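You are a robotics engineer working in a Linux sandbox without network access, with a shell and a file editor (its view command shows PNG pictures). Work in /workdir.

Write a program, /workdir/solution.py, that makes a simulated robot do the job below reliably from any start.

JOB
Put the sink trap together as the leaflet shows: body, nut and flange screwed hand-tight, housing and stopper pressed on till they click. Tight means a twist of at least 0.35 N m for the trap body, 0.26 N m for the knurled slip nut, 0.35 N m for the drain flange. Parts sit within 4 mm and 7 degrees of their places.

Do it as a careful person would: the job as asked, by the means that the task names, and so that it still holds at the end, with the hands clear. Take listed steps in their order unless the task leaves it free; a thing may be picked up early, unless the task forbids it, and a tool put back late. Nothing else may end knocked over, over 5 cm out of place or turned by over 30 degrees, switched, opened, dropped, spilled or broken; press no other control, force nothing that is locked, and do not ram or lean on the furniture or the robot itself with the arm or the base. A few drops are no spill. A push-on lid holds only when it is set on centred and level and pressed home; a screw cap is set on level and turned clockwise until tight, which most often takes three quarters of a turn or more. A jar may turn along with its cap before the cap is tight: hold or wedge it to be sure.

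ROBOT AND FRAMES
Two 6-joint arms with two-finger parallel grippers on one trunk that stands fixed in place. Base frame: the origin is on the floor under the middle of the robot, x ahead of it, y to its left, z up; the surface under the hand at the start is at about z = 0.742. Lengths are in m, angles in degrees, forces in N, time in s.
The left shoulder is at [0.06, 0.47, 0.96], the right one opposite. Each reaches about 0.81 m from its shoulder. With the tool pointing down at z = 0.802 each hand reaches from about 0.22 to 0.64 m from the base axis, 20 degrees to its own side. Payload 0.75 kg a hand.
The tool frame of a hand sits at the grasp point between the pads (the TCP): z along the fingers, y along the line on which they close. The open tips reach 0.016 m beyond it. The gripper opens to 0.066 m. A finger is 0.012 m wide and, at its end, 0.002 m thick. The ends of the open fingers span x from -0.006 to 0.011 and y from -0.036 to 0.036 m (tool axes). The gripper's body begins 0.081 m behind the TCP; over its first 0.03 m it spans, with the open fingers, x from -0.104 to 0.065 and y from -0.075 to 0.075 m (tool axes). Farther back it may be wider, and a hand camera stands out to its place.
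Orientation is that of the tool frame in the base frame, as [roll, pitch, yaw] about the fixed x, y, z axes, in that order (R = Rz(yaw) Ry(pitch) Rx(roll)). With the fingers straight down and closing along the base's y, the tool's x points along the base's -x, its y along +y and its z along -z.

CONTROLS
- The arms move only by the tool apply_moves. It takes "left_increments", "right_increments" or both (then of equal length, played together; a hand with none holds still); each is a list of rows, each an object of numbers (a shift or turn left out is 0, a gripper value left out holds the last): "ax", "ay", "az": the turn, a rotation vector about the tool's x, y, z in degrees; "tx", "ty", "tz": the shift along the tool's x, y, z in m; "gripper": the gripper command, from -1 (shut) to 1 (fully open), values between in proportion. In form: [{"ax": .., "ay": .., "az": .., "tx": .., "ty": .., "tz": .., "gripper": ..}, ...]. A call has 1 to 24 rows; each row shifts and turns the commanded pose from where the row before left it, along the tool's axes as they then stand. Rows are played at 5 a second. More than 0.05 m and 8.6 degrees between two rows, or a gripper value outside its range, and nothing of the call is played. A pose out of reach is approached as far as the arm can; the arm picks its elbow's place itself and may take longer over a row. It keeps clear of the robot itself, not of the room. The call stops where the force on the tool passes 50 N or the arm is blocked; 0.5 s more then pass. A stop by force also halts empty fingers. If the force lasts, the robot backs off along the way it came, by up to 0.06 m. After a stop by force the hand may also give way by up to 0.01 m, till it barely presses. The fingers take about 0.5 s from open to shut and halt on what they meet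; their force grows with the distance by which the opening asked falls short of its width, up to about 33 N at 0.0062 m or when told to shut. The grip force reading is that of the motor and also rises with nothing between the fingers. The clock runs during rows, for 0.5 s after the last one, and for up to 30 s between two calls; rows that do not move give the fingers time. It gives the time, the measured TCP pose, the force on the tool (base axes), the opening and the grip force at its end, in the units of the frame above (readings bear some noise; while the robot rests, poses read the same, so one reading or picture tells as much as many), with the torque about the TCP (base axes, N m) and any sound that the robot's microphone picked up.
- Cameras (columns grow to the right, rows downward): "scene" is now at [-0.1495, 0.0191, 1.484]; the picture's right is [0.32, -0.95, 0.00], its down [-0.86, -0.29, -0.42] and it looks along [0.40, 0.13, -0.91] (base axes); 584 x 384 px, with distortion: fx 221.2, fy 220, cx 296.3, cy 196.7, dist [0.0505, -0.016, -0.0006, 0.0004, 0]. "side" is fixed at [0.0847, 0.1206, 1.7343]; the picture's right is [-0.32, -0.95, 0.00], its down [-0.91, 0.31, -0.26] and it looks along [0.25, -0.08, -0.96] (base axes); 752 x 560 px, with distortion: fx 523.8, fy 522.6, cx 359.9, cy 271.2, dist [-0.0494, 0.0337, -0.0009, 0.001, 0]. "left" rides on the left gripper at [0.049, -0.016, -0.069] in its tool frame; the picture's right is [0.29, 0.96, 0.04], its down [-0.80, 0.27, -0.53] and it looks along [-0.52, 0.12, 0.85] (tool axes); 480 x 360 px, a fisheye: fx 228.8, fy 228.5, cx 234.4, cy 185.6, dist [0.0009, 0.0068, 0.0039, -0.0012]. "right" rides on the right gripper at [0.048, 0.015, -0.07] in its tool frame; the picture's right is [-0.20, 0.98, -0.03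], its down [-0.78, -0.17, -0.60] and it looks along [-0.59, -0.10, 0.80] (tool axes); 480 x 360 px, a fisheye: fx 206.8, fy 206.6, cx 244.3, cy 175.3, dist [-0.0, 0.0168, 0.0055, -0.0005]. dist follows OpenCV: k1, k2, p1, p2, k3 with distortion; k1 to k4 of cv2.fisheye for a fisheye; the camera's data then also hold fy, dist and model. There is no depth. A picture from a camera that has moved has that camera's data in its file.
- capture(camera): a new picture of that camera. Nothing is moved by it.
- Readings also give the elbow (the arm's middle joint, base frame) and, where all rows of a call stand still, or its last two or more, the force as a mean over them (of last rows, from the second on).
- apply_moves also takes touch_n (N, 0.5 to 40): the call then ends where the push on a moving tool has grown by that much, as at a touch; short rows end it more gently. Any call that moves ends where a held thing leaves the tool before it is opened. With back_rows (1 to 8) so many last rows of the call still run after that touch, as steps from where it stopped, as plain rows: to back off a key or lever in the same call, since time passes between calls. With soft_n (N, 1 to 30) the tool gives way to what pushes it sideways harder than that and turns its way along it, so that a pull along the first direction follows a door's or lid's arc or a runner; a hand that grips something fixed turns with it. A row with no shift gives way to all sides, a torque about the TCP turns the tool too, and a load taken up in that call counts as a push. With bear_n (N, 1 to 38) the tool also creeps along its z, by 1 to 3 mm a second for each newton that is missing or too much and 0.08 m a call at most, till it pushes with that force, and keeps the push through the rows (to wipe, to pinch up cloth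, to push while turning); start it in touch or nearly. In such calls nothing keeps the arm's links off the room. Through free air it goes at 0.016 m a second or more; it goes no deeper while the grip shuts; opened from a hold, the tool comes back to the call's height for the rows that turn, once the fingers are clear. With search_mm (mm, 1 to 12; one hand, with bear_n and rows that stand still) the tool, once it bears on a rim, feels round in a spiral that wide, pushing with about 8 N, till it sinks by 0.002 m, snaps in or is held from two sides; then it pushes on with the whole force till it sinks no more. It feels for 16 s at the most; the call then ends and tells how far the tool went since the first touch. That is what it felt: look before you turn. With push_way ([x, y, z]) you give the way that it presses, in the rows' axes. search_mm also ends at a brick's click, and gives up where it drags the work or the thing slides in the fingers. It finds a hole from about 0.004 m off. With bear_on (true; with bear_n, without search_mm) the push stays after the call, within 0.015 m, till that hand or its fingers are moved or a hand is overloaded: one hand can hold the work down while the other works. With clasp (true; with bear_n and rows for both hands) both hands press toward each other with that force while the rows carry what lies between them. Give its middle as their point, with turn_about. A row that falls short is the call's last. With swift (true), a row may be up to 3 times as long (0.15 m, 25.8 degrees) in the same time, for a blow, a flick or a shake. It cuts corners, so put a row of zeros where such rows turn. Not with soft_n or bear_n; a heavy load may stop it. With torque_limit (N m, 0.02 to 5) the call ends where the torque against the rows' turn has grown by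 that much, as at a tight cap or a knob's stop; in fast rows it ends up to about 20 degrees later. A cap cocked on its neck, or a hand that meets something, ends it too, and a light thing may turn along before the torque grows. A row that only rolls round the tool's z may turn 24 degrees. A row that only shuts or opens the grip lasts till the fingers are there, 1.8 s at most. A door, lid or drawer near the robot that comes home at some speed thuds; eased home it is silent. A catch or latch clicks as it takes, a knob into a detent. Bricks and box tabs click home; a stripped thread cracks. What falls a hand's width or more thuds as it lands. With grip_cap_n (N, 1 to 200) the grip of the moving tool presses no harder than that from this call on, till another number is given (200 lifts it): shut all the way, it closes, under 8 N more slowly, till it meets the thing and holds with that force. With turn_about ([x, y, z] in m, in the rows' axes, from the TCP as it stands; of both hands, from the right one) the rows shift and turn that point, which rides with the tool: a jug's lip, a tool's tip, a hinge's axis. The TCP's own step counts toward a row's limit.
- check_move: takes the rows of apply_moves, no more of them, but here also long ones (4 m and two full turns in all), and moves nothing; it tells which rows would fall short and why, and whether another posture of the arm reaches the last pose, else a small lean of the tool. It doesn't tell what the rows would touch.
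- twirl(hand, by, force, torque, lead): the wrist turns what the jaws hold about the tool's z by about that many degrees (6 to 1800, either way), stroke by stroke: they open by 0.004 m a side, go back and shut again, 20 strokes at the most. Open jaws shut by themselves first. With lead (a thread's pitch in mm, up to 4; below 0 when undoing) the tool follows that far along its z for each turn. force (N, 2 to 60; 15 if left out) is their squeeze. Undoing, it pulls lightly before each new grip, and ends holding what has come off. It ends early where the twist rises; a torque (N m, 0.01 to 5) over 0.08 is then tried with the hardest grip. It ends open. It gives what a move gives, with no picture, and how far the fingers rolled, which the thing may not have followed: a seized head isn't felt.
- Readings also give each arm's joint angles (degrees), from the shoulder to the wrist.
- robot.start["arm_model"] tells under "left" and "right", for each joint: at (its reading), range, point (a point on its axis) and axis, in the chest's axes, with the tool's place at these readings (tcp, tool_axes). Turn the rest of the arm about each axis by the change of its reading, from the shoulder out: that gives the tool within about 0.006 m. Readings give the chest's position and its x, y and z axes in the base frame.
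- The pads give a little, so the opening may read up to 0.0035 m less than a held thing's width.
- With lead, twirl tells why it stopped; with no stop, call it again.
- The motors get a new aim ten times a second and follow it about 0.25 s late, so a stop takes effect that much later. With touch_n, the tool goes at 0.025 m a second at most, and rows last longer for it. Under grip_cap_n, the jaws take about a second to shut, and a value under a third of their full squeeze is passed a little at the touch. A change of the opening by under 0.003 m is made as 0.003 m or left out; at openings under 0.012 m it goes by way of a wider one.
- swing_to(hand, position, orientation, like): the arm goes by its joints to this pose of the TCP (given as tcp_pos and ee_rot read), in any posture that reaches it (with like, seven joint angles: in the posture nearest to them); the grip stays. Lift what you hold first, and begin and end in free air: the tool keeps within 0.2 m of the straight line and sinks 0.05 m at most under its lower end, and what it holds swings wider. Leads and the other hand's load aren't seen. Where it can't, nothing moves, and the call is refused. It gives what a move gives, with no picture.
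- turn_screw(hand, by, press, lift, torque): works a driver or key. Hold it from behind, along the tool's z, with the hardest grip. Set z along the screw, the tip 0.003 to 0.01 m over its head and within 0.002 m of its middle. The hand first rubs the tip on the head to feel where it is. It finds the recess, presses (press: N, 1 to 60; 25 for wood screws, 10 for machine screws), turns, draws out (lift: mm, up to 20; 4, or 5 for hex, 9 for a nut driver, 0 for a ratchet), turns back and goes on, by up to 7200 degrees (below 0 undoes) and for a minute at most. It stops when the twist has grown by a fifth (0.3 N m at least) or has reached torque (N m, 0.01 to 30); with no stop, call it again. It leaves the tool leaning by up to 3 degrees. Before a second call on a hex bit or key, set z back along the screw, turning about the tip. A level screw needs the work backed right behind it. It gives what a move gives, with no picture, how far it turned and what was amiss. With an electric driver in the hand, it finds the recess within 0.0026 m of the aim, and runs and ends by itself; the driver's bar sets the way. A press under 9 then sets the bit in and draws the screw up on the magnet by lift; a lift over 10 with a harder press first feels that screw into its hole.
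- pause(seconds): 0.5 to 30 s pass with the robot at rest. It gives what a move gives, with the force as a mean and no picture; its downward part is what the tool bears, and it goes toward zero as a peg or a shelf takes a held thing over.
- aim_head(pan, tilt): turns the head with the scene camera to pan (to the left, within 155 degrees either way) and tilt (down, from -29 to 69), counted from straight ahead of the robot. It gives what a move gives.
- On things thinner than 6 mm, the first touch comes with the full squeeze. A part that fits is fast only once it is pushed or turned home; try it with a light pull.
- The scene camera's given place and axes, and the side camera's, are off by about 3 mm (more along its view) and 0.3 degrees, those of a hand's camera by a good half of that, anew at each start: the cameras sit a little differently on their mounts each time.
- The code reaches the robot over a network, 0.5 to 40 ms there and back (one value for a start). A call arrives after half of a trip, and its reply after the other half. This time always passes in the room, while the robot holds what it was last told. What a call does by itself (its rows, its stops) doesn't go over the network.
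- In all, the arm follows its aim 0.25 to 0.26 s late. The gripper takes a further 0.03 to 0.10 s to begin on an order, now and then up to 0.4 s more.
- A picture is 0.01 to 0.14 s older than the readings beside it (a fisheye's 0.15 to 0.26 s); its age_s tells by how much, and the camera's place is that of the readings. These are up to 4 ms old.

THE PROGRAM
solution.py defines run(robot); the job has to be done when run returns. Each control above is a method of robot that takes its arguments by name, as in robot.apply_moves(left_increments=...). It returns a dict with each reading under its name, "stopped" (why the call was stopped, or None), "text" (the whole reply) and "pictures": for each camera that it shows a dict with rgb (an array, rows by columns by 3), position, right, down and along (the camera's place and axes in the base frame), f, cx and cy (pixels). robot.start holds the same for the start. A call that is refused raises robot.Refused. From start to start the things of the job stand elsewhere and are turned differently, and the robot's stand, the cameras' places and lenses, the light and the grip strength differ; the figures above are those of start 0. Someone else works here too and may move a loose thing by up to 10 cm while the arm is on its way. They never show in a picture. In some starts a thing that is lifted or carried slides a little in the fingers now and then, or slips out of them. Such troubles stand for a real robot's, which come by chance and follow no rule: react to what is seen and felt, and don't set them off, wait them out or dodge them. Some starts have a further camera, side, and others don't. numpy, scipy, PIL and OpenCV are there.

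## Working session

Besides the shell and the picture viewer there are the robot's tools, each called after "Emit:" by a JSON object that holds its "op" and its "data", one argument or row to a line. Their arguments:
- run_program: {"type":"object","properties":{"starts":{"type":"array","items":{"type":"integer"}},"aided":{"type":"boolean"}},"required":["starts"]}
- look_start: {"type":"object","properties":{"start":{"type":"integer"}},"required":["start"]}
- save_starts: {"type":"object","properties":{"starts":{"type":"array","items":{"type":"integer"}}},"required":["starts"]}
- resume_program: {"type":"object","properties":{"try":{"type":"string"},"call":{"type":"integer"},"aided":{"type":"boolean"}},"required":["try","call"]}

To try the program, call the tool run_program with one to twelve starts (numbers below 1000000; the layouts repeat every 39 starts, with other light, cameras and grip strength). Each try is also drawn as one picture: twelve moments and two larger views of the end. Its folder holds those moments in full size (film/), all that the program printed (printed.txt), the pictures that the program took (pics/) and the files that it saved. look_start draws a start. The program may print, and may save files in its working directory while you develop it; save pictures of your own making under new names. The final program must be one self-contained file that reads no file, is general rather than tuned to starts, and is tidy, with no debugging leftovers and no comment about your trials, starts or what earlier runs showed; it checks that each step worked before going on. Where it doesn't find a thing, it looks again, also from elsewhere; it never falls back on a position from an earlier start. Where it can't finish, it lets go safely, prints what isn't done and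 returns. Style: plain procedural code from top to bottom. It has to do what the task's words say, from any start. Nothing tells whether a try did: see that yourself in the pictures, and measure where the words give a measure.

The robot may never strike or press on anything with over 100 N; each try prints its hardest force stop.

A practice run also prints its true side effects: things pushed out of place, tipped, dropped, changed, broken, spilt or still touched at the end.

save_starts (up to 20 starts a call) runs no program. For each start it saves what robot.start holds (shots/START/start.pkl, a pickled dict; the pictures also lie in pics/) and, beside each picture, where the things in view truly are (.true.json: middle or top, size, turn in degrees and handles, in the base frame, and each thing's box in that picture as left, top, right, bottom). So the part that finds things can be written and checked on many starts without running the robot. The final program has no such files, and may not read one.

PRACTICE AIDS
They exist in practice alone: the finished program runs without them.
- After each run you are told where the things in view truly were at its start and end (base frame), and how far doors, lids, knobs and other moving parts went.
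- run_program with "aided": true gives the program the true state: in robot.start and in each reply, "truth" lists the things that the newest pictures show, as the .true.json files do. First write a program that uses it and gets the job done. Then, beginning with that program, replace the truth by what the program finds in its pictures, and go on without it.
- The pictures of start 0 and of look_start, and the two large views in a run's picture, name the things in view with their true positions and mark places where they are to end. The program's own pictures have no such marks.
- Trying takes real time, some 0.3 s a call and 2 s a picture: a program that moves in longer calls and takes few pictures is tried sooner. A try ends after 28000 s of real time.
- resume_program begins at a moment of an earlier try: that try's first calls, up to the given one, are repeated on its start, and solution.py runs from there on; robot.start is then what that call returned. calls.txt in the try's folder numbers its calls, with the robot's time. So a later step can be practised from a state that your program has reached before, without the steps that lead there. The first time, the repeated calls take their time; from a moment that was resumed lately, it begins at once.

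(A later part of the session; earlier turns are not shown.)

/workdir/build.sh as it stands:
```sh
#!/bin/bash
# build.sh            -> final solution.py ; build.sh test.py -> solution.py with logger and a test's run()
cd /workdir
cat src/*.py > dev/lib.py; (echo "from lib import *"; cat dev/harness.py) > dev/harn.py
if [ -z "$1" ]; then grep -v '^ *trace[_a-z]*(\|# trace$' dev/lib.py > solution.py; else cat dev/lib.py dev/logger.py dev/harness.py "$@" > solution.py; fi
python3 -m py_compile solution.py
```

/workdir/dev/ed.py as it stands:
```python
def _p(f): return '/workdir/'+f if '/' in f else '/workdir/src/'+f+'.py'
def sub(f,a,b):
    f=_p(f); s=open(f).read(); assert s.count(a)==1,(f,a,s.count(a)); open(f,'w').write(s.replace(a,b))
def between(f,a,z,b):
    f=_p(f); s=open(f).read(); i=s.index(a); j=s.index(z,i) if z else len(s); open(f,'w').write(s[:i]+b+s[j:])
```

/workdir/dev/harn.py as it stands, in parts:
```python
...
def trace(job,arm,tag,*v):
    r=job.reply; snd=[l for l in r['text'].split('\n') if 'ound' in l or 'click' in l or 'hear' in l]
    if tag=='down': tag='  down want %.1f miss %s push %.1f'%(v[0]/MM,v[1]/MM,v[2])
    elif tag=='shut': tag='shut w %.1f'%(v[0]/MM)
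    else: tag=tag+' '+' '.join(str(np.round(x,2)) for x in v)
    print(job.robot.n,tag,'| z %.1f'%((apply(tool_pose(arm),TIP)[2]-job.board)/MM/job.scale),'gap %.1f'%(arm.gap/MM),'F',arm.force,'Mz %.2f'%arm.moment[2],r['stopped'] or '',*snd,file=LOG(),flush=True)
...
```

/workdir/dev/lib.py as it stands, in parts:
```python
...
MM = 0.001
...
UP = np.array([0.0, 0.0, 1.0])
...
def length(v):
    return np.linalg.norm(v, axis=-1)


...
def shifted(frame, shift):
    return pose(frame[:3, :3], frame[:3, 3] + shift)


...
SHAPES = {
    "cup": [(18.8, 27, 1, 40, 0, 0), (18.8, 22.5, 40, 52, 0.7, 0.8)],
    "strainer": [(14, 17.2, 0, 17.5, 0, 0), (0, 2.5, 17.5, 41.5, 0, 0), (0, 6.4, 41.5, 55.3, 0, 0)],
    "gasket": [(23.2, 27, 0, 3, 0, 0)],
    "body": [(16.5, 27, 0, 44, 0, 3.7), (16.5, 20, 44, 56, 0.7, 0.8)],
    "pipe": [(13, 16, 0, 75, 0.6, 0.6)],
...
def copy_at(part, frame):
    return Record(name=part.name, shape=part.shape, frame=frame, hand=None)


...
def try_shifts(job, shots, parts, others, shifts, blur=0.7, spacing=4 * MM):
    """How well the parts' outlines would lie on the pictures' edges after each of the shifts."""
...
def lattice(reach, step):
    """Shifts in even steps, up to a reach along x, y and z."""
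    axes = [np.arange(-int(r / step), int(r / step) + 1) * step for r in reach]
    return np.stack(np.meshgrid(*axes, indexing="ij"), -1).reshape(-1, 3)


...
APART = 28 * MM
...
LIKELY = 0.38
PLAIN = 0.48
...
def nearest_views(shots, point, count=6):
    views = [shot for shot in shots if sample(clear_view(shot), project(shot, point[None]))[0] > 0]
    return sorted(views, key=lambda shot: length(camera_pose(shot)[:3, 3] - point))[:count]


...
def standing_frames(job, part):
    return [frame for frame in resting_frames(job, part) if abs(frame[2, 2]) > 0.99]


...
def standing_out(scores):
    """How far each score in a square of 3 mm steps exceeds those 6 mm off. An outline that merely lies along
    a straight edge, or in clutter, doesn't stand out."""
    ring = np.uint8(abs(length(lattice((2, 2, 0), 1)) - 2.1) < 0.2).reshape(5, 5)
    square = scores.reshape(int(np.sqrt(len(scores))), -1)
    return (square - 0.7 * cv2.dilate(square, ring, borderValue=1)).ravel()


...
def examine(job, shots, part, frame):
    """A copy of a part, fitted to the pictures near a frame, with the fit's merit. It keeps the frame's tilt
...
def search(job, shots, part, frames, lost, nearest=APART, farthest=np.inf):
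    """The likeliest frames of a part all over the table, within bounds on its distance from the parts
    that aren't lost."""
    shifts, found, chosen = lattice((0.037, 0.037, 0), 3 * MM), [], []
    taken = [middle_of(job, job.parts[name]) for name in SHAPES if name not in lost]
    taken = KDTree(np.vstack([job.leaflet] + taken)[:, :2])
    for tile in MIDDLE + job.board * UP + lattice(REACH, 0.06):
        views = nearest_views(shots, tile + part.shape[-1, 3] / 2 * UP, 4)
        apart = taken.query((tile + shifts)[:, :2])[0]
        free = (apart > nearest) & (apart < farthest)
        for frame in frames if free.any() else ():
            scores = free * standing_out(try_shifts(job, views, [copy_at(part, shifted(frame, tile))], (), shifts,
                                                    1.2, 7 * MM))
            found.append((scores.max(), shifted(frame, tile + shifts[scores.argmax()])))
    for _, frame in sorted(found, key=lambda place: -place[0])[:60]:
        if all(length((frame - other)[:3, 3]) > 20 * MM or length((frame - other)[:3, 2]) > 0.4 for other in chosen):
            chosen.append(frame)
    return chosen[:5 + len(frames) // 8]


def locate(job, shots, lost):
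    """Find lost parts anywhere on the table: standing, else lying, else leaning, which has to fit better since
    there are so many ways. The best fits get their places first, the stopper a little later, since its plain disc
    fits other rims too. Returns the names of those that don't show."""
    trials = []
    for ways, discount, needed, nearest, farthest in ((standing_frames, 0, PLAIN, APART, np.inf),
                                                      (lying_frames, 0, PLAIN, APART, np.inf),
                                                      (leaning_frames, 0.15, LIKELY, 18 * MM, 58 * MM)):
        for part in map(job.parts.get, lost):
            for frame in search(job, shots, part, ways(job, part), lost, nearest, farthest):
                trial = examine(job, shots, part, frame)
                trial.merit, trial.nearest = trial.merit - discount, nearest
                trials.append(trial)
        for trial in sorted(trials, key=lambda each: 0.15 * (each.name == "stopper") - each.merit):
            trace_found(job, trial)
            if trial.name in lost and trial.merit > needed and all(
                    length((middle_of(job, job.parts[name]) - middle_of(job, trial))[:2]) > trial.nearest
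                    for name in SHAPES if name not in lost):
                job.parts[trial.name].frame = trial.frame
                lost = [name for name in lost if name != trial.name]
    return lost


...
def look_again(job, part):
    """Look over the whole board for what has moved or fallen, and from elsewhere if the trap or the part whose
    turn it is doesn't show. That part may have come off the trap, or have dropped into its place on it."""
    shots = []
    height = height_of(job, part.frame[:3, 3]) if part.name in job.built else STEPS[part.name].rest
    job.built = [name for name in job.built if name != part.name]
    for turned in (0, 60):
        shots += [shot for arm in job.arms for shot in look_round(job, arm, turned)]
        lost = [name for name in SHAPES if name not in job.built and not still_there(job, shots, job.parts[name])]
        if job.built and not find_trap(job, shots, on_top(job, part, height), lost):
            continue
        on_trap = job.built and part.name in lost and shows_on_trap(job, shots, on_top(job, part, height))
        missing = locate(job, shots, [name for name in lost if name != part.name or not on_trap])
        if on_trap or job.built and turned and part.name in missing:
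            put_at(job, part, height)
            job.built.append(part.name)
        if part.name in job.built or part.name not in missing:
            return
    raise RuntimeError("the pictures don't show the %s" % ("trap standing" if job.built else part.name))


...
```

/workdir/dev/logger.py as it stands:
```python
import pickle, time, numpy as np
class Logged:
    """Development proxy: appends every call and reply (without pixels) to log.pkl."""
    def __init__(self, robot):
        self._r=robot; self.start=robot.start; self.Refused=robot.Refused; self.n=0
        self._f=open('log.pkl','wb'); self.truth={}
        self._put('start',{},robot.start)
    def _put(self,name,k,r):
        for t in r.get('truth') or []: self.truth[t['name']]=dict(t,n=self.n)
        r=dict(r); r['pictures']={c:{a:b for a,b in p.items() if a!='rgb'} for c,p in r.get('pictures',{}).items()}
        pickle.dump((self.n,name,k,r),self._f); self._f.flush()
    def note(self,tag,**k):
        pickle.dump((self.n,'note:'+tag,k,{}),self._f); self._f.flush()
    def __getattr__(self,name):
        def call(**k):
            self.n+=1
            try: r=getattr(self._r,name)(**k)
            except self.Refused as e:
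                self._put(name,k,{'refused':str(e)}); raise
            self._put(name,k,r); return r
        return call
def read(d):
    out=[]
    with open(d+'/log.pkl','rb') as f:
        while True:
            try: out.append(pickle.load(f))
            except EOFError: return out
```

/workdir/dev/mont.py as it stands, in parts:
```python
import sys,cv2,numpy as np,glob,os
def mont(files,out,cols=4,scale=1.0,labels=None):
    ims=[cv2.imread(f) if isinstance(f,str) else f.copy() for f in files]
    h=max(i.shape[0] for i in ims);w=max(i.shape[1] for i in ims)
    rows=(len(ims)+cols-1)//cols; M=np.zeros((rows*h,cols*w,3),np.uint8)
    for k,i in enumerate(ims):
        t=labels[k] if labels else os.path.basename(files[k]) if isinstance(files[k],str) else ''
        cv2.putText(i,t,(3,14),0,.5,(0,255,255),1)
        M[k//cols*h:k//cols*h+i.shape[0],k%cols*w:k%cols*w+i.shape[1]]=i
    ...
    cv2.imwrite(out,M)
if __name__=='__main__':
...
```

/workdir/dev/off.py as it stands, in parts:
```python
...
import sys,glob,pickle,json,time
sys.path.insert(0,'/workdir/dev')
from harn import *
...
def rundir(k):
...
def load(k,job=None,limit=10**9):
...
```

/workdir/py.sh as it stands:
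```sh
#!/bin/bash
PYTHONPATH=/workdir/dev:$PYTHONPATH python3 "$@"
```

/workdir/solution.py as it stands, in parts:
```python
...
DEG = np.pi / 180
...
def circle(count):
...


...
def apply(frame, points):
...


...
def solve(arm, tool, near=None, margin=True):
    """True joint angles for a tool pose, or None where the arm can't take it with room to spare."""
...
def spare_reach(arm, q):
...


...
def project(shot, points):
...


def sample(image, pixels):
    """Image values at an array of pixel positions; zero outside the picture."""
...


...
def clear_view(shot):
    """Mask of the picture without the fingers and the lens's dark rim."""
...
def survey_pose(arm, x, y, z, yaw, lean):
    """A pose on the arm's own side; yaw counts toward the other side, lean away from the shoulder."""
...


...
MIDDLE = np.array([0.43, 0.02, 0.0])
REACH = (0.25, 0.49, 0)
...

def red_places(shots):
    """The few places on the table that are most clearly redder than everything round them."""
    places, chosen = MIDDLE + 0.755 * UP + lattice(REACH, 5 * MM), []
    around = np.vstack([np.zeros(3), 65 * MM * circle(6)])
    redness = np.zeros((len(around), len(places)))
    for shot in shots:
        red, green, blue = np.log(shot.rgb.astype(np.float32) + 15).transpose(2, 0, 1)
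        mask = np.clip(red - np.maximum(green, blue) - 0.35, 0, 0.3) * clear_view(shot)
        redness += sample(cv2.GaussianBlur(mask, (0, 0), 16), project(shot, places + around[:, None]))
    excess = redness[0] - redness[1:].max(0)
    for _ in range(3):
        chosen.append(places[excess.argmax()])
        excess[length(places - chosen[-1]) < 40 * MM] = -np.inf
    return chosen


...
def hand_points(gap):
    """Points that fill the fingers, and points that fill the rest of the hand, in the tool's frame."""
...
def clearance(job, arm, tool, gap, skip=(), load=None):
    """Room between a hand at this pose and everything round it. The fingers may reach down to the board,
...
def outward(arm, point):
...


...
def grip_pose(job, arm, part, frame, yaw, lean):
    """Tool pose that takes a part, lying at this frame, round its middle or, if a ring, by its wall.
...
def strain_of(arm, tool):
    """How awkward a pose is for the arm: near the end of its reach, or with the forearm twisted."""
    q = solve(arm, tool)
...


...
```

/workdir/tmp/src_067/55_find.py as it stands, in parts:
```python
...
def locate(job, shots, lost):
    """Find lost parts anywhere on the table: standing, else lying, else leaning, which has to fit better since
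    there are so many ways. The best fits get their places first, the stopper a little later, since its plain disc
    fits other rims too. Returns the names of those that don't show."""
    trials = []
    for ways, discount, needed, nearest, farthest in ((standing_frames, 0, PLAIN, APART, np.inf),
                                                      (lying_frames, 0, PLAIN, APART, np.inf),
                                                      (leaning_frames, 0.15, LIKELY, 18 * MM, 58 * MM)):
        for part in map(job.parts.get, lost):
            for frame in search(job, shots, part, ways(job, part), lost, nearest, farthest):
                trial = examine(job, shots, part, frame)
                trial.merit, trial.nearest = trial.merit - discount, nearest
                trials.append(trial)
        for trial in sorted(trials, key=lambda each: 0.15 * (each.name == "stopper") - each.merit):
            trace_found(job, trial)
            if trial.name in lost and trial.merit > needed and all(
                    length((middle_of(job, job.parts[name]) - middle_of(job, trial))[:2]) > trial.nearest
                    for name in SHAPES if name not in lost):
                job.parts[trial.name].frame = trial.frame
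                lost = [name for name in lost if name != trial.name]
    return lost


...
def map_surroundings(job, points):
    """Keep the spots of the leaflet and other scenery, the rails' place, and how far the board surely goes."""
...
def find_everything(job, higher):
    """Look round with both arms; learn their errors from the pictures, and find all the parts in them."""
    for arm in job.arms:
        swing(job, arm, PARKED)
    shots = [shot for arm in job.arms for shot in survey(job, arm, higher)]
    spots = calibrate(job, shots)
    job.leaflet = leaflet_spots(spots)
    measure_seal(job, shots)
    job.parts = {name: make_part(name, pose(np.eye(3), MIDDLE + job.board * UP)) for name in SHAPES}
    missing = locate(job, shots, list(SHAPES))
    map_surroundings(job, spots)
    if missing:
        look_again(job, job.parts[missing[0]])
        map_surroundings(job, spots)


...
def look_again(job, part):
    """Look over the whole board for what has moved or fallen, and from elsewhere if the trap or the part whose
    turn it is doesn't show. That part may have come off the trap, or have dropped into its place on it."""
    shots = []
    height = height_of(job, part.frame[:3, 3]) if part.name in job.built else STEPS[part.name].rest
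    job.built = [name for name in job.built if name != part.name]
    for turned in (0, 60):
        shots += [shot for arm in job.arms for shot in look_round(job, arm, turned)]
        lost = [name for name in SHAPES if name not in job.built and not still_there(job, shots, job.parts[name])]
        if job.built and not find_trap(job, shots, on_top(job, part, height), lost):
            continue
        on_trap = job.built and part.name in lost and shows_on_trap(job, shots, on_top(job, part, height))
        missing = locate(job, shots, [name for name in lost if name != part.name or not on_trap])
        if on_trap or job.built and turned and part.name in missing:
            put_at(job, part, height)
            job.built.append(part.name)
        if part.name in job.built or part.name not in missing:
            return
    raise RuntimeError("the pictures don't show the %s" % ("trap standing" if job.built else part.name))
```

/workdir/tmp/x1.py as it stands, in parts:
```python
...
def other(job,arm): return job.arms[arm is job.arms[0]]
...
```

View /workdir/tmp/m.png

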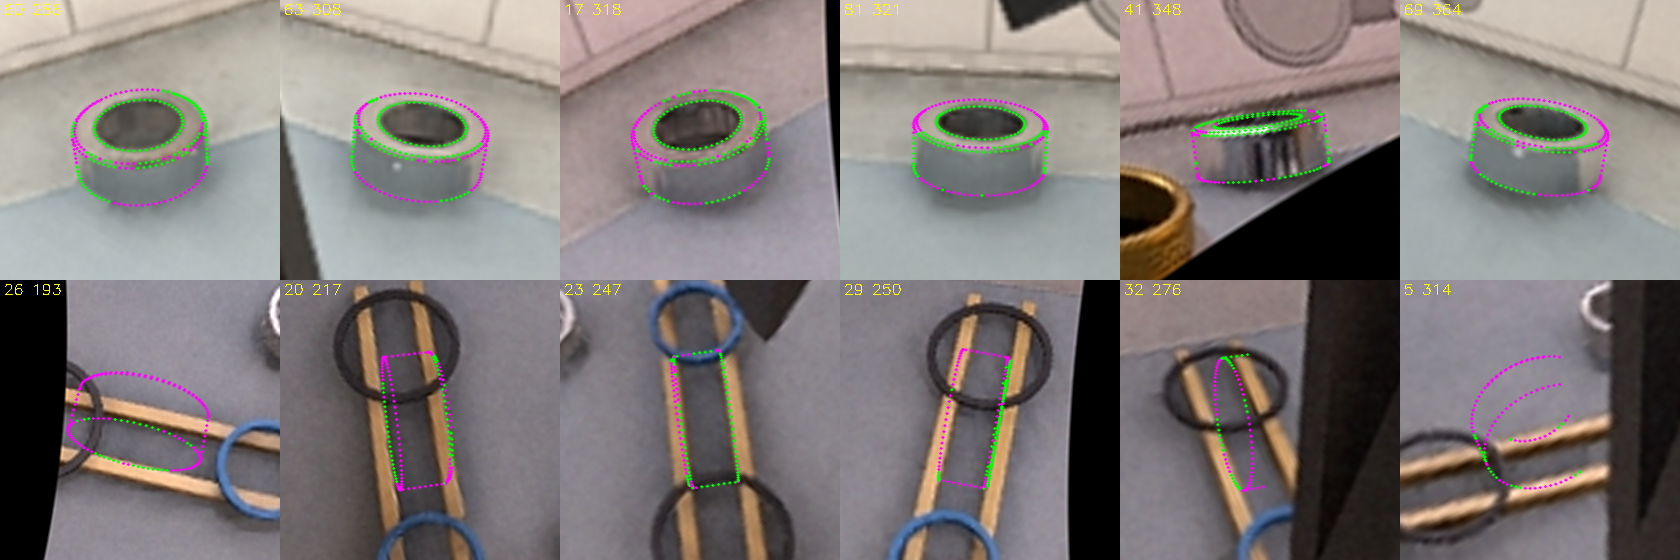

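```bash
cd /workdir && cat > tmp/k5.py <<'EOF'
from off import *
job=pickle.load(open('/workdir/runs/070_start29/state_88.pkl','rb')); job.truth={}
job,shots=load('70_29',job)
part=job.parts['nut']; print('board',job.board)
shifts=lattice((0.037,0.037,0),3*MM)
for tile in ([.67,-.1,job.board],):
    tile=np.array(tile)
    for cnt in (4,6):
        views=nearest_views(shots,tile+.009*UP,cnt); print([v.n for v in views])
        for fr in standing_frames(job,part):
            out=[]
            for dz in (3,0,-3,-5.5,-8):
                raw=try_shifts(job,views,[copy_at(part,shifted(fr,tile+dz*MM*UP))],(),shifts,1.2,7*MM); s=standing_out(raw)
                out.append('%.2f/%.2f@%s'%(s.max(),raw[s.argmax()],((tile+shifts[s.argmax()])[:2]/MM).round().astype(int)))
            print(round(fr[2,2]),out)
for ways in (standing_frames,lying_frames):
    t=time.time(); c=search(job,shots,part,ways(job,part),['nut']); print(ways.__name__,len(ways(job,part)),round(time.time()-t,1))
    for f in c:
        e=examine(job,shots,part,f); print('  ',(f[:3,3]/MM).round(),round(f[2,2],1),'%.2f'%e.merit,(e.frame[:3,3]/MM).round())
EOF
./py.sh tmp/k5.py; grep -h "^off" runs/0[56]*/printed.txt | awk '{for(i=1;i<=NF;i++) if($i=="worst") print $(i+1)}' | sort -n | tail -8 | tr '\n' ' '
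```

```text
board 0.7494632255012298
[60, 63, 17, 81]
1 ['0.07/0.17@[ 661 -103]', '0.07/0.19@[ 664 -103]', '0.08/0.21@[ 667 -103]', '0.07/0.21@[ 670 -103]', '0.08/0.21@[ 673 -106]']
-1 ['0.08/0.21@[ 658 -103]', '0.10/0.23@[ 658 -103]', '0.11/0.25@[ 661 -103]', '0.12/0.26@[ 664 -103]', '0.12/0.26@[ 667 -103]']
[60, 63, 17, 81, 41, 69]
1 ['0.05/0.15@[ 661 -103]', '0.05/0.17@[ 667 -103]', '0.07/0.19@[ 670 -103]', '0.07/0.18@[ 670 -103]', '0.07/0.18@[ 673 -106]']
-1 ['0.07/0.18@[ 658 -103]', '0.08/0.20@[ 658 -103]', '0.08/0.21@[ 661 -103]', '0.09/0.22@[ 664 -103]', '0.10/0.23@[ 667 -103]']
standing_frames 2 4.3
   [ 658.00 -103.00  767.00] -1.0 0.42 [ 665.00 -104.00  762.00]
   [ 664.00 -103.00  749.00] 1.0 0.63 [ 668.00 -104.00  746.00]
   [ 664.00 -445.00  767.00] -1.0 0.32 [ 656.00 -438.00  772.00]
   [ 637.00 -418.00  767.00] -1.0 0.28 [ 637.00 -420.00  771.00]
   [ 625.00 -490.00  767.00] -1.0 0.00 [ 631.00 -497.00  756.00]
lying_frames 52 80.2
   [ 664.00 -103.00  761.00] -1.0 0.00 [ 668.00 -104.00  754.00]
   [ 212.00 -132.00  768.00] 0.0 0.23 [ 221.00 -135.00  763.00]
   [207.00 -32.00 768.00] 0.0 0.00 [207.00 -32.00 768.00]
   [ 214.00 -100.00  768.00] 0.0 0.35 [ 214.00 -100.00  768.00]
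   [ 466.00  296.00  768.00] 0.0 0.40 [ 468.00  292.00  777.00]
   [ 484.00  302.00  773.00] 0.0 0.00 [ 484.00  312.00  759.00]
   [ 216.00   39.00  768.00] 0.0 0.00 [ 216.00   39.00  768.00]
   [ 634.00 -436.00  761.00] -1.0 0.00 [ 640.00 -441.00  755.00]
   [ 611.00 -269.00  773.00] 0.0 0.28 [ 614.00 -272.00  768.00]
   [ 484.00  281.00  773.00] 0.0 0.37 [ 482.00  283.00  764.00]
   [ 646.00 -418.00  761.00] -1.0 0.33 [ 651.00 -421.00  759.00]
6.0 6.0 6.1 6.2 8.4 8.5 8.6 8.7 
```

```bash
cd /workdir && cat > tmp/e.py <<'EOF'
import sys
sys.path.insert(0,'/workdir/dev')
from ed import *
sub('55_find','''    return chosen[:5 + len(frames) // 8]''','''    return chosen[:5 + len(frames) // 8 + 8 // len(lost)]''')
sub('55_find','''def locate(job, shots, lost):
    """Find lost parts anywhere on the table: standing, else lying, else leaning, which has to fit better since
    there are so many ways. The best fits get their places first, the stopper a little later, since its plain disc
    fits other rims too. Returns the names of those that don't show."""
    trials = []
    for ways, discount, needed, nearest, farthest in ((standing_frames, 0, PLAIN, APART, np.inf),
                                                      (lying_frames, 0, PLAIN, APART, np.inf),
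                                                      (leaning_frames, 0.15, LIKELY, 18 * MM, 58 * MM)):
''','''def locate(job, shots, lost, least=PLAIN):
    """Find lost parts anywhere on the table: standing, and that once more, since plain parts crowd out faint ones;
    else lying; else leaning, which has to fit better since there are so many ways. The best fits get their places
    first, the stopper a little later, since its disc fits other rims too. Returns the names that don't show."""
    trials = []
    for ways, discount, needed, nearest, farthest in ((standing_frames, 0, PLAIN, APART, np.inf),
                                                      (standing_frames, 0, PLAIN, APART, np.inf),
                                                      (lying_frames, 0, PLAIN, APART, np.inf),
                                                      (leaning_frames, 0.15, least, 18 * MM, 58 * MM)):
''')
sub('55_find','''        missing = locate(job, shots, [name for name in lost if name != part.name or not on_trap])
''','''        missing = locate(job, shots, [name for name in lost if name != part.name or not on_trap],
                         LIKELY if turned else PLAIN)
''')
EOF
python3 tmp/e.py; ./build.sh tmp/t0.py; cat > tmp/k6.py <<'EOF'
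from off import *
import re,os
rows=[]
for d in sorted(glob.glob('/workdir/runs/0[567]*')):
    if int(d.split('/')[-1][:3])<56 or not os.path.exists(d+'/state_88.pkl'): continue
    job=pickle.load(open(d+'/state_88.pkl','rb')); best={}; other={}; n=0
    for l in open(d+'/trace.txt'):
        if '=====' in l: break
        m=re.match(r'\s+found (\w+) (\S+) \[(.*?)\]',l)
        if not m: continue
        n+=1; p=np.array(m[3].split(),float)*MM
        near=[k for k,q in job.parts.items() if length(p[:2]-q.frame[:2,3])<.028]
        if m[1] in near: best[m[1]]=max(best.get(m[1],0),float(m[2]))
        elif not near: other[m[1]]=max(other.get(m[1],0),float(m[2]))
    if best:
        k=min(best,key=best.get); rows.append((best[k],k,d.split('/')[-1],n,max([(v,k) for k,v in other.items()],default=0)))
for r in sorted(rows)[:12]: print(r)
print(len(rows),[r[2:4] for r in rows if r[3]>56]); print(sorted([r[4] for r in rows if r[4]])[-6:])
EOF
./py.sh tmp/k6.py
```

```text
(0.4, 'nut', '070_start29', 217, (0.33, 'nut'))
(0.5, 'body', '059_start54', 66, (0.36, 'washer'))
(0.5, 'body', '062_start63', 165, (0.24, 'pipe'))
(0.51, 'body', '057_start21', 55, (0.15, 'pipe'))
(0.51, 'pipe', '058_start52', 55, (0.23, 'pipe'))
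(0.53, 'body', '064_start45', 165, 0)
(0.53, 'strainer', '058_start23', 72, (0.44, 'stopper'))
(0.54, 'body', '059_start25', 55, 0)
(0.54, 'body', '062_start64', 165, (0.11, 'pipe'))
(0.55, 'body', '058_start25', 55, 0)
(0.55, 'body', '066_start97', 165, (0.14, 'pipe'))
(0.56, 'body', '057_start17', 55, (0.37, 'washer'))
78 [('056_start15', 66), ('058_start23', 72), ('059_start54', 66), ('060_start14', 165), ('060_start17', 165), ('060_start19', 165), ('061_start14', 165), ('061_start17', 165), ('061_start19', 165), ('062_start39', 165), ('062_start40', 165), ('062_start41', 199), ('062_start42', 165), ('062_start58', 165), ('062_start60', 165), ('062_start61', 165), ('062_start62', 165), ('062_start63', 165), ('062_start64', 165), ('063_start44', 165), ('063_start45', 165), ('063_start47', 165), ('063_start48', 165), ('064_start39', 165), ('064_start42', 165), ('064_start44', 165), ('064_start45', 165), ('064_start47', 165), ('064_start49', 165), ('065_start50', 165), ('065_start51', 165), ('065_start78', 165), ('065_start79', 165), ('065_start80', 199), ('065_start81', 165), ('065_start82', 165), ('065_start83', 165), ('065_start84', 165), ('065_start86', 165), ('066_start100', 165), ('066_start101', 199), ('066_start86', 165), ('066_start90', 165), ('066_start93', 199), ('066_start97', 165), ('067_start85', 165), ('067_start87', 165), ('067_start88', 165), ('067_start89', 165), ('067_start91', 165), ('067_start92', 165), ('067_start93', 199), ('067_start94', 165), ('067_start95', 165), ('067_start97', 165), ('070_start29', 217)]
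[(0.38, 'stopper'), (0.4, 'stopper'), (0.42, 'stopper'), (0.44, 'stopper'), (0.46, 'washer'), (0.5, 'stopper')]
```

```bash
cd /workdir && cat > tmp/e.py <<'EOF'
import sys
sys.path.insert(0,'/workdir/dev')
from ed import *
sub('55_find','def locate(job, shots, lost, least=PLAIN):','def locate(job, shots, lost):')
sub('55_find','''since its disc fits other rims too. Returns the names that don't show."""
    trials = []
''','''since its disc fits other rims too. Returns each one's merit, or 0."""
    trials, merits = [], dict.fromkeys(lost, 0)
''')
sub('55_find','(leaning_frames, 0.15, least,','(leaning_frames, 0.15, LIKELY,')
sub('55_find','''                job.parts[trial.name].frame = trial.frame
                lost = [name for name in lost if name != trial.name]
    return lost
''','''                job.parts[trial.name].frame, merits[trial.name] = trial.frame, trial.merit
                lost = [name for name in lost if name != trial.name]
    return merits
''')
sub('55_find','''    missing = locate(job, shots, list(SHAPES))
    map_surroundings(job, spots)
    if missing:
        look_again(job, job.parts[missing[0]])
''','''    merits = locate(job, shots, list(SHAPES))
    map_surroundings(job, spots)
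    if min(merits.values()) < PLAIN:
        look_again(job, job.parts[min(merits, key=merits.get)])
''')
sub('55_find','''        missing = locate(job, shots, [name for name in lost if name != part.name or not on_trap],
                         LIKELY if turned else PLAIN)
        if on_trap or job.built and turned and part.name in missing:
''','''        merit = locate(job, shots, [name for name in lost if name != part.name or not on_trap]).get(part.name, 1)
        if on_trap or job.built and turned and merit == 0:
''')
sub('55_find','''        if part.name in job.built or part.name not in missing:''','''        if part.name in job.built or merit > (LIKELY if turned else PLAIN):''')
sub('55_find','''    turn it is doesn't show. That part may have come off the trap, or have dropped into its place on it."""''','''    turn it is doesn't show plainly. That part may have come off the trap, or have dropped into its place on it."""''')
EOF
python3 tmp/e.py; ./build.sh tmp/t0.py; awk 'length>120{print FILENAME": "FNR": "length}' src/55_find.py; sed -n '/^def look_again/,$p' src/55_find.py; grep -n "washer\|isn't" runs/069_start36/printed.txt; ls runs/069_start36/pics | wc -l; grep -c capture runs/069_start36/calls.txt
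```

```text
def look_again(job, part):
    """Look over the whole board for what has moved or fallen, and from elsewhere if the trap or the part whose
    turn it is doesn't show plainly. That part may have come off the trap, or have dropped into its place on it."""
    shots = []
    height = height_of(job, part.frame[:3, 3]) if part.name in job.built else STEPS[part.name].rest
    job.built = [name for name in job.built if name != part.name]
    for turned in (0, 60):
        shots += [shot for arm in job.arms for shot in look_round(job, arm, turned)]
        lost = [name for name in SHAPES if name not in job.built and not still_there(job, shots, job.parts[name])]
        if job.built and not find_trap(job, shots, on_top(job, part, height), lost):
            continue
        on_trap = job.built and part.name in lost and shows_on_trap(job, shots, on_top(job, part, height))
        merit = locate(job, shots, [name for name in lost if name != part.name or not on_trap]).get(part.name, 1)
        if on_trap or job.built and turned and merit == 0:
            put_at(job, part, height)
            job.built.append(part.name)
        if part.name in job.built or merit > (LIKELY if turned else PLAIN):
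            return
    raise RuntimeError("the pictures don't show the %s" % ("trap standing" if job.built else part.name))
1:washer: the washer isn't felt in its seat
356
174
```

Emit:
{"op": "run_program", "data": {
  "starts": [29,36,33,68],
  "aided": true
}}

```text
start 29: the program ran to its end; ended at 1942 s after 1134 calls; force stops 0; side effects: none; picture: runs/071_start29/film.png
truly, at the start (base frame, m): trap cup middle [0.573, 0.0, 0.773], turned -164.0 degrees; hair strainer middle [0.54, 0.23, 0.775], turned -117.0 degrees; black gasket middle [0.482, 0.33, 0.758], turned 86.0 degrees; inlet pipe middle [0.477, 0.028, 0.784], turned -120.0 degrees; blue slip washer middle [0.476, 0.24, 0.76], turned 85.0 degrees; red basin seal middle [0.468, 0.153, 0.76], turned -102.0 degrees; trap body middle [0.622, -0.283, 0.775], turned -5.0 degrees; knurled slip nut middle [0.672, -0.107, 0.757], turned 32.0 degrees; brass drain housing middle [0.44, -0.258, 0.767], turned 59.0 degrees; drain flange middle [0.39, -0.074, 0.759], turned -7.0 degrees; pop-up stopper middle [0.52, -0.109, 0.762], turned -160.0 degrees; plumbing board middle [0.53, 0.032, 0.75], turned -94.0 degrees
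truly, at the end (base frame, m): trap cup middle [0.43, 0.087, 0.773], turned 66.0 degrees; hair strainer middle [0.429, 0.087, 0.783], turned 125.0 degrees; black gasket middle [0.43, 0.087, 0.788], turned -37.0 degrees; inlet pipe middle [0.429, 0.087, 0.848], turned -119.0 degrees; blue slip washer middle [0.429, 0.087, 0.846], turned 87.0 degrees; red basin seal middle [0.468, 0.153, 0.76], turned -102.0 degrees; trap body middle [0.42, 0.087, 0.816], turned 93.0 degrees; knurled slip nut middle [0.672, -0.107, 0.757], turned 32.0 degrees; brass drain housing middle [0.44, -0.258, 0.767], turned 59.0 degrees; drain flange middle [0.39, -0.074, 0.759], turned -7.0 degrees; pop-up stopper middle [0.521, -0.109, 0.762], turned -160.0 degrees; coral towel middle [0.679, -0.512, 0.763], its own corners [[0.648, -0.397, 0.75], [0.605, -0.5, 0.746], [0.567, -0.631, 0.752], [0.68, -0.419, 0.783]], 30% lying open
off [-1.84  1.56  0.45] worst 3.7 scale 0.950 checkpoint 88
cup done at 164 s checkpoint 134
strainer done at 230 s checkpoint 191
gasket done at 317 s checkpoint 268
body done at 617 s checkpoint 512
pipe done at 682 s checkpoint 572
washer done at 767 s checkpoint 651
nut: no hand can take the nut to its place
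   at call 651
nut: the nut doesn't show where it was
   at call 743
nut: the nut doesn't show where it was
   at call 834
nut: the nut doesn't show where it was
   at call 925
nut: the fingers didn't shut on the nut
   at call 1034
nut: the nut doesn't show where it was
   at call 1125
Not done: nut, housing, seal, flange, stopper.

start 36: the program ran to its end; ended at 1797 s after 1486 calls; force stops 0; side effects: none; picture: runs/071_start36/film.png
truly, at the start (base frame, m): trap cup middle [0.445, 0.037, 0.767], turned 81.0 degrees; hair strainer middle [0.513, 0.102, 0.769], turned 73.0 degrees; black gasket middle [0.374, 0.265, 0.752], turned 95.0 degrees; inlet pipe middle [0.5, -0.081, 0.778], turned -140.0 degrees; blue slip washer middle [0.369, 0.183, 0.753], turned 90.0 degrees; red basin seal middle [0.365, 0.1, 0.754], turned 94.0 degrees; trap body middle [0.342, -0.127, 0.769], turned 101.0 degrees; knurled slip nut middle [0.571, -0.02, 0.751], turned 173.0 degrees; brass drain housing middle [0.526, -0.311, 0.761], turned -168.0 degrees; drain flange middle [0.313, -0.206, 0.752], turned -163.0 degrees; pop-up stopper middle [0.498, -0.209, 0.755], turned 80.0 degrees; plumbing board middle [0.428, -0.015, 0.743], turned -93.0 degrees
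truly, at the end (base frame, m): trap cup middle [0.335, -0.019, 0.767], turned 147.0 degrees; hair strainer middle [0.336, -0.018, 0.777], turned 149.0 degrees; black gasket middle [0.335, -0.018, 0.782], turned 22.0 degrees; inlet pipe middle [0.335, -0.019, 0.843], turned 83.0 degrees; blue slip washer middle [0.334, -0.019, 0.84], turned 140.0 degrees; red basin seal middle [0.334, -0.019, 0.9], turned -174.0 degrees; trap body middle [0.345, -0.02, 0.81], turned -96.0 degrees; knurled slip nut middle [0.335, -0.019, 0.838], turned 113.0 degrees; brass drain housing middle [0.335, -0.019, 0.884], turned -129.0 degrees; drain flange middle [0.335, -0.019, 0.9], turned 68.0 degrees; pop-up stopper middle [0.335, -0.019, 0.908], turned 107.0 degrees; coral towel middle [0.581, -0.566, 0.758], its own corners [[0.547, -0.451, 0.742], [0.502, -0.556, 0.743], [0.476, -0.674, 0.744], [0.577, -0.472, 0.779]], 29% lying open
off [ 5.00 -9.01 -1.09] worst 6.4 scale 0.968 checkpoint 88
cup done at 157 s checkpoint 130
strainer done at 225 s checkpoint 188
gasket done at 340 s checkpoint 272
body done at 629 s checkpoint 515
pipe done at 697 s checkpoint 577
washer done at 816 s checkpoint 668
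nut done at 1207 s checkpoint 1005
housing done at 1292 s checkpoint 1082
seal done at 1398 s checkpoint 1156
flange done at 1697 s checkpoint 1403
stopper done at 1780 s checkpoint 1478
The trap is put together.

start 33: the program ran to its end; ended at 2057 s after 1501 calls; force stops 0; side effects: none; picture: runs/071_start33/film.png
truly, at the start (base frame, m): trap cup middle [0.467, 0.058, 0.768], turned -155.0 degrees; hair strainer middle [0.444, 0.177, 0.77], turned 110.0 degrees; black gasket middle [0.342, 0.371, 0.752], turned -81.0 degrees; inlet pipe middle [0.311, 0.163, 0.778], turned 171.0 degrees; blue slip washer middle [0.354, 0.281, 0.754], turned 98.0 degrees; red basin seal middle [0.368, 0.196, 0.754], turned -77.0 degrees; trap body middle [0.554, 0.089, 0.77], turned -130.0 degrees; knurled slip nut middle [0.352, -0.015, 0.752], turned 56.0 degrees; brass drain housing middle [0.411, -0.114, 0.762], turned 121.0 degrees; drain flange middle [0.614, -0.032, 0.752], turned 93.0 degrees; pop-up stopper middle [0.545, -0.247, 0.756], turned -67.0 degrees; plumbing board middle [0.448, 0.086, 0.745], turned -82.0 degrees
truly, at the end (base frame, m): trap cup middle [0.369, 0.083, 0.768], turned -30.0 degrees; hair strainer middle [0.37, 0.083, 0.777], turned -58.0 degrees; black gasket middle [0.368, 0.083, 0.782], turned 141.0 degrees; inlet pipe middle [0.369, 0.083, 0.84], turned 120.0 degrees; blue slip washer middle [0.369, 0.083, 0.838], turned 45.0 degrees; red basin seal middle [0.369, 0.083, 0.896], turned -130.0 degrees; trap body middle [0.362, 0.076, 0.809], turned 135.0 degrees; knurled slip nut middle [0.369, 0.083, 0.836], turned -27.0 degrees; brass drain housing middle [0.369, 0.083, 0.88], turned 31.0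 degrees; drain flange middle [0.615, -0.033, 0.752], turned 93.0 degrees; pop-up stopper middle [0.545, -0.248, 0.756], turned -67.0 degrees; coral towel middle [0.703, -0.436, 0.759], its own corners [[0.651, -0.328, 0.744], [0.624, -0.437, 0.743], [0.619, -0.556, 0.747], [0.673, -0.368, 0.772]], 28% lying open
off [ 4.08  4.21  1.15] worst 395.1 scale 0.933 checkpoint 162
cup done at 372 s checkpoint 204
strainer done at 436 s checkpoint 266
gasket done at 542 s checkpoint 362
body done at 854 s checkpoint 628
pipe done at 916 s checkpoint 686
washer done at 1047 s checkpoint 802
nut done at 1380 s checkpoint 1088
housing done at 1490 s checkpoint 1175
seal done at 1581 s checkpoint 1256
flange: the flange doesn't show where it was
   at call 1267
flange: no hand can take the flange to its place
   at call 1312
flange: no hand can take the flange to its place
   at call 1357
flange: no hand can take the flange to its place
   at call 1402
flange: no hand can take the flange to its place
   at call 1447
flange: no hand can take the flange to its place
   at call 1492
Not done: flange, stopper.

start 68: the program ran to its end; ended at 1623 s after 1104 calls; force stops 0; side effects: none; picture: runs/071_start68/film.png
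truly, at the start (base frame, m): trap cup middle [0.573, 0.0, 0.773], turned -164.0 degrees; hair strainer middle [0.54, 0.23, 0.775], turned -117.0 degrees; black gasket middle [0.482, 0.33, 0.758], turned 86.0 degrees; inlet pipe middle [0.477, 0.028, 0.784], turned -120.0 degrees; blue slip washer middle [0.476, 0.24, 0.76], turned 85.0 degrees; red basin seal middle [0.468, 0.153, 0.76], turned -102.0 degrees; trap body middle [0.622, -0.283, 0.775], turned -5.0 degrees; knurled slip nut middle [0.672, -0.107, 0.757], turned 32.0 degrees; brass drain housing middle [0.44, -0.258, 0.767], turned 59.0 degrees; drain flange middle [0.39, -0.074, 0.759], turned -7.0 degrees; pop-up stopper middle [0.52, -0.109, 0.762], turned -160.0 degrees; plumbing board middle [0.53, 0.032, 0.75], turned -94.0 degrees
truly, at the end (base frame, m): trap cup middle [0.43, 0.085, 0.773], turned 157.0 degrees; hair strainer middle [0.43, 0.086, 0.783], turned -148.0 degrees; black gasket middle [0.429, 0.085, 0.788], turned -30.0 degrees; inlet pipe middle [0.43, 0.085, 0.848], turned -121.0 degrees; blue slip washer middle [0.43, 0.086, 0.846], turned 87.0 degrees; red basin seal middle [0.468, 0.153, 0.76], turned -102.0 degrees; trap body middle [0.424, 0.078, 0.816], turned 143.0 degrees; knurled slip nut middle [0.672, -0.107, 0.757], turned 32.0 degrees; brass drain housing middle [0.44, -0.258, 0.767], turned 59.0 degrees; drain flange middle [0.39, -0.074, 0.759], turned -7.0 degrees; pop-up stopper middle [0.521, -0.109, 0.762], turned -160.0 degrees; coral towel middle [0.676, -0.513, 0.761], its own corners [[0.65, -0.397, 0.75], [0.575, -0.496, 0.775], [0.568, -0.631, 0.749], [0.672, -0.423, 0.779]], 31% lying open
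off [-1.02  2.07 -0.89] worst 3.5 scale 0.952 checkpoint 88
cup done at 180 s checkpoint 150
strainer done at 247 s checkpoint 207
gasket done at 342 s checkpoint 297
body done at 702 s checkpoint 597
pipe done at 778 s checkpoint 668
washer done at 861 s checkpoint 744
nut: no hand can take the nut to its place
   at call 744
nut: the fingers didn't shut on the nut
   at call 851
nut: no hand can take the nut to its place
   at call 896
nut: the nut doesn't show where it was
   at call 988
nut: the nut doesn't show where it was
   at call 1042
nut: the nut doesn't show where it was
   at call 1095
Not done: nut, housing, seal, flange, stopper.
```

```bash
cd /workdir && cp tmp/final_068.py solution.py; cat > tmp/k7.py <<'EOF'
from off import *
job=pickle.load(open('/workdir/runs/071_start29/state_651.pkl','rb'))
part=job.parts['nut']; arm=job.arms[1]; print(part.frame[:3,2],part.frame[:3,3]/MM,job.board)
for lean in (30,40,50):
    y=outward(arm,part.frame[:3,3]); tool=grip_pose(job,arm,part,part.frame,y,lean*DEG)
    pts=apply(tool,np.vstack(hand_points(.06))); d,i=job.scenery.query(pts)
    print(lean,strain_of(arm,tool),round(clearance(job,arm,tool,.06,['nut'])/MM,1),d.min()/MM,job.scenery.data[i[d.argmin()]]/MM)
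job=pickle.load(open('/workdir/runs/071_start68/state_744.pkl','rb')); part=job.parts['nut']; print(part.frame[:3,2],part.frame[:3,3]/MM,job.board)
EOF
./py.sh tmp/k7.py; for r in 071_start29:nut 071_start68:nut 071_start33:flange; do echo $r; awk -v p=${r#*:} '/TROUBLE|=====/{if(n)print "--",$1; n=0; delete s} $1=="found"&&$2==p&&$3>0.36&&!s[$0]++{n++; printf "%s", substr($0,9+length(p)) ";"}' runs/${r%:*}/trace.txt | sed 's/\.[0-9][0-9]\( \+\|\]\)\([-0-9 ]\)/ \2/g; s/  */ /g' | cut -c1-420; done
```

```text
[ 0.26 -0.01  0.97] [ 667.93 -103.92  747.40] 0.7511646520016239
30 inf 31.8 46.81792806100822 [ 758.89 -144.93  794.26]
40 inf 34.4 53.87696179322365 [738.19 -99.17 757.13]
50 inf 17.8 53.96742384238067 [738.19 -99.17 757.13]
[ 0.25 -0.01  0.97] [ 668.86 -103.64  745.60] 0.74956430849085
071_start29:nut
 0.55 [478 330 -4 tilt 0; 0.53 [ 479 330 12 tilt 173; 0.51 [ 442 -260 23 tilt 180; 0.50 [460 153 -3 tilt 0; 0.45 [ 464 158 12 tilt 177; 0.61 [ 667 -103 -3 tilt 15;-- 88
 0.43 [ 632 -497 17 tilt 89; 0.45 [ 633 -497 15 tilt 86; 0.44 [ 622 -489 24 tilt 178; 0.51 [ 622 -488 17 tilt 88; 0.49 [ 633 -502 15 tilt 90; 0.42 [ 624 -490 14 tilt 86; 0.41 [ 445 220 29 tilt 92; 0.40 [ 480 245 19 tilt 92; 0.37 [ 617 -485 23 tilt 88;-- 734
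 0.40 [ 616 -482 20 tilt 87; 0.38 [ 628 -493 -5 tilt 0; 0.37 [ 622 -488 24 tilt 177; 0.38 [ 628 -493 -6 tilt 0; 0.37 [ 622 -488 24 tilt 177; 0.41 [ 622 -489 24 tilt 176; 0.53 [ 619 -488 18 tilt 83; 0.47 [ 614 -486 20 tilt 91; 0.43 [ 625 -497 20 tilt 90; 0.40 [ 622 -489 24 tilt 176; 0.40 [ 480 251 19 tilt 92; 0.38 [ 445 221 32 tilt 92;-- 826
 0.45 [ 620 -489 17 tilt 83; 0.40 [ 628 -493 -6 tilt 0; 0.38 [ 615 -482 27 tilt 176; 0.38 [ 615 -482 27 tilt 176; 0.47 [ 612 -486 20 tilt 88; 0.42 [ 628 -490 21 tilt 93; 0.39 [ 462 235 14 tilt 91; 0.38 [ 615 -482 27 tilt 176; 0.49 [ 612 -485 20 tilt 87;-- 917
 0.46 [ 613 -486 19 tilt 87; 0.39 [ 627 -492 -5 tilt 0; 0.38 [ 615 -483 25 tilt 178; 0.39 [ 627 -492 -5 tilt 0; 0.38 [ 615 -483 25 tilt 178; 0.40 [ 467 306 13 tilt 87; 0.39 [ 635 -477 16 tilt 89; 0.38 [ 615 -483 25 tilt 178; 0.43 [ 467 302 13 tilt 87; 0.38 [ 625 -491 -4 tilt 11; 0.38 [ 625 -491 -4 tilt 12; 0.47 [ 612 -488 20 tilt 88; 0.46 [ 480 244 17 tilt 92; 0.46 [ 633 -498 16 tilt 91; 0.44 [ 621 -487 15 tilt 89; 0
 0.45 [ 630 -468 19 tilt 99; 0.44 [ 632 -468 20 tilt 92; 0.40 [ 626 -490 24 tilt 90; 0.44 [ 629 -467 19 tilt 102; 0.45 [ 632 -468 19 tilt 92; 0.42 [ 623 -483 23 tilt 87; 0.40 [ 445 222 33 tilt 92; 0.40 [ 480 246 20 tilt 91; 0.39 [ 626 -468 18 tilt 92; 0.38 [ 466 290 20 tilt 88;-- 1117
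071_start68:nut
 0.53 [479 331 -4 tilt 0; 0.48 [ 442 -259 23 tilt 179; 0.48 [461 156 -3 tilt 0; 0.47 [ 519 -107 1 tilt 0; 0.47 [ 441 -259 11 tilt 7; 0.72 [ 668 -103 -3 tilt 15; 0.37 [ 620 -485 29 tilt 172;-- 88
 0.48 [ 616 -485 20 tilt 90; 0.41 [ 619 -480 24 tilt 99; 0.48 [ 616 -486 19 tilt 90;-- 827
 0.71 [ 670 -103 -4 tilt 14; 0.39 [ 686 -440 2 tilt 0;-- 896
 0.48 [ 622 -473 24 tilt 86; 0.48 [ 624 -474 22 tilt 85;-- 980
 0.49 [ 623 -473 23 tilt 87;-- 1033
 0.48 [ 623 -473 24 tilt 88;-- 1087
071_start33:flange
 0.51 [ 416 -112 7 tilt 0; 0.45 [356 -11 17 tilt 179; 0.39 [ 417 -112 33 tilt 175; 0.41 [ 661 -425 16 tilt 60; 0.39 [ 665 -362 18 tilt 51; 0.38 [ 653 -437 7 tilt 50; 0.37 [ 660 -362 20 tilt 88; 0.37 [ 657 -358 9 tilt 45; 0.42 [ 661 -425 18 tilt 60; 0.37 [ 666 -361 16 tilt 171; 0.42 [ 658 -422 16 tilt 50; 0.42 [ 658 -422 16 tilt 50; 0.42 [ 660 -425 16 tilt 55; 0.40 [ 657 -418 26 tilt 87; 0.39 [ 646 102 6 tilt 50; 0.39
 0.49 [619 -28 -3 tilt 11;-- 1312
 0.52 [619 -28 -2 tilt 11;-- 1357
 0.52 [618 -28 -2 tilt 11;-- 1402
 0.52 [619 -28 -3 tilt 11;-- 1447
 0.50 [618 -28 -2 tilt 11;-- 1492
```

```bash
cd /workdir && cat > tmp/e.py <<'EOF'
import sys
sys.path.insert(0,'/workdir/dev')
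from ed import *
sub('55_find','''def red_places(shots):
''','''def redness(shot):
    red, green, blue = np.log(shot.rgb.astype(np.float32) + 15).transpose(2, 0, 1)
    return red - np.maximum(green, blue)


def cloth_places(job, shots):
    """Places that are much redder than the table far round them: a cloth, whose folds can pass for parts."""
    places = MIDDLE + (job.board + 10 * MM) * UP + lattice(np.add(REACH, (0.05, 0.05, 0)), 10 * MM)
    total, count = 0.0, 0.1
    for shot in shots:
        pixels = project(shot, places + 20 * MM * circle(8)[:, None] * np.tile([0.5, 1], 4)[:, None, None])
        seen = sample(clear_view(shot), pixels) > 0
        total, count = total + (sample(redness(shot), pixels) * seen).sum(0), count + seen.sum(0)
    return places[total / count > np.median(total / count) + 0.35]


def red_places(shots):
''')
sub('55_find','''    redness = np.zeros((len(around), len(places)))
    for shot in shots:
        red, green, blue = np.log(shot.rgb.astype(np.float32) + 15).transpose(2, 0, 1)
        mask = np.clip(red - np.maximum(green, blue) - 0.35, 0, 0.3) * clear_view(shot)
        redness += sample(cv2.GaussianBlur(mask, (0, 0), 16), project(shot, places + around[:, None]))
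    excess = redness[0] - redness[1:].max(0)
''','''    total = np.zeros((len(around), len(places)))
    for shot in shots:
        mask = np.clip(redness(shot) - 0.35, 0, 0.3) * clear_view(shot)
        total += sample(cv2.GaussianBlur(mask, (0, 0), 16), project(shot, places + around[:, None]))
    excess = total[0] - total[1:].max(0)
''')
EOF
python3 tmp/e.py; ./build.sh tmp/t0.py; cp tmp/final_068.py solution.py; cat > tmp/k8.py <<'EOF'
from off import *
ims=[];lab=[]
for k in '71_29 71_33 71_68 71_36 67_85 67_87 67_88 67_89 67_91 67_92 67_93 67_95'.split():
    job=pickle.load(open(sorted(glob.glob(rundir(k)+'/state_*.pkl'),key=lambda f:int(f.split('_')[-1][:-4]))[0],'rb')); job.truth={}
    job,shots=load(k,job,28)
    grid=lattice(np.add(REACH,(.05,.05,0)),10*MM); places=MIDDLE+(job.board+10*MM)*UP+grid
    tot,cnt=0.,.1
    for s in shots:
        px=project(s,places); seen=sample(clear_view(s),px)>0; tot=tot+sample(redness(s),px)*seen; cnt=cnt+seen
    m=tot/cnt; m=(m-np.median(m)).reshape(len(np.unique(grid[:,0])),-1)
    im=cv2.resize(cv2.applyColorMap(np.uint8(np.clip(m[::-1,::-1]/.8,0,1)*255),cv2.COLORMAP_JET),None,fx=3,fy=3,interpolation=0); ims.append(im)
    c=cloth_places(job,shots); d={n:length((c-p.frame[:3,3])[:,:2]).min() for n,p in job.parts.items()} if len(c) else {'-':0}
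    print(k,len(c),'max %.2f'%m.max(),min(d,key=d.get),round(min(d.values())/MM))
cv2.imwrite('/workdir/tmp/m.png',np.vstack([np.hstack(ims[k:k+4]) for k in (0,4,8)]))
for arm in job.arms:
  for x,y,yaw in ((.66,.04,185),(.64,.04,185),(.62,.04,185),(.5,.04,185),(.66,.2,185),(.66,.2,175),(.5,.2,185)):
    q=solve(arm,survey_pose(arm,x,y,.88,yaw,35)); print(arm.name,x,y,yaw,None if q is None else ((q/DEG).round(),round(spare_reach(arm,q)/MM)))
EOF
./py.sh tmp/k8.py
```

```text
71_29 105 max 0.82 body 134
71_33 177 max 0.83 flange 5
71_68 131 max 0.88 body 120
71_36 46 max 0.73 housing 147
67_85 205 max 0.73 housing 218
67_87 138 max 0.78 housing 175
67_88 329 max 0.71 flange 190
67_89 61 max 0.70 stopper 149
67_91 139 max 0.73 housing 253
67_92 202 max 0.66 housing 185
67_93 89 max 0.80 seal 16
67_95 297 max 0.72 stopper 226
left 0.66 0.04 185 None
left 0.64 0.04 185 None
left 0.62 0.04 185 (array([-38.00,  61.00,  31.00,   0.00,  53.00, 147.00]), 9)
left 0.5 0.04 185 (array([-44.00,  37.00,  77.00,   0.00,  31.00, 141.00]), 98)
left 0.66 0.2 185 (array([-24.00,  45.00,  61.00,   0.00,  39.00, 161.00]), 56)
left 0.66 0.2 175 (array([-24.00,  45.00,  61.00,   0.00,  39.00, 151.00]), 56)
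left 0.5 0.2 185 (array([-32.00,  20.00, 106.00,  -0.00,  19.00, 153.00]), 196)
right 0.66 0.04 185 None
right 0.64 0.04 185 None
right 0.62 0.04 185 (array([  38.00,   61.00,   30.00,   -0.00,   53.00, -147.00]), 8)
right 0.5 0.04 185 (array([  44.00,   37.00,   77.00,    0.00,   31.00, -141.00]), 98)
right 0.66 0.2 185 (array([  24.00,   45.00,   61.00,   -0.00,   39.00, -161.00]), 56)
right 0.66 0.2 175 (array([  24.00,   45.00,   61.00,   -0.00,   39.00, -151.00]), 56)
right 0.5 0.2 185 (array([  32.00,   20.00,  106.00,    0.00,   19.00, -153.00]), 195)
```

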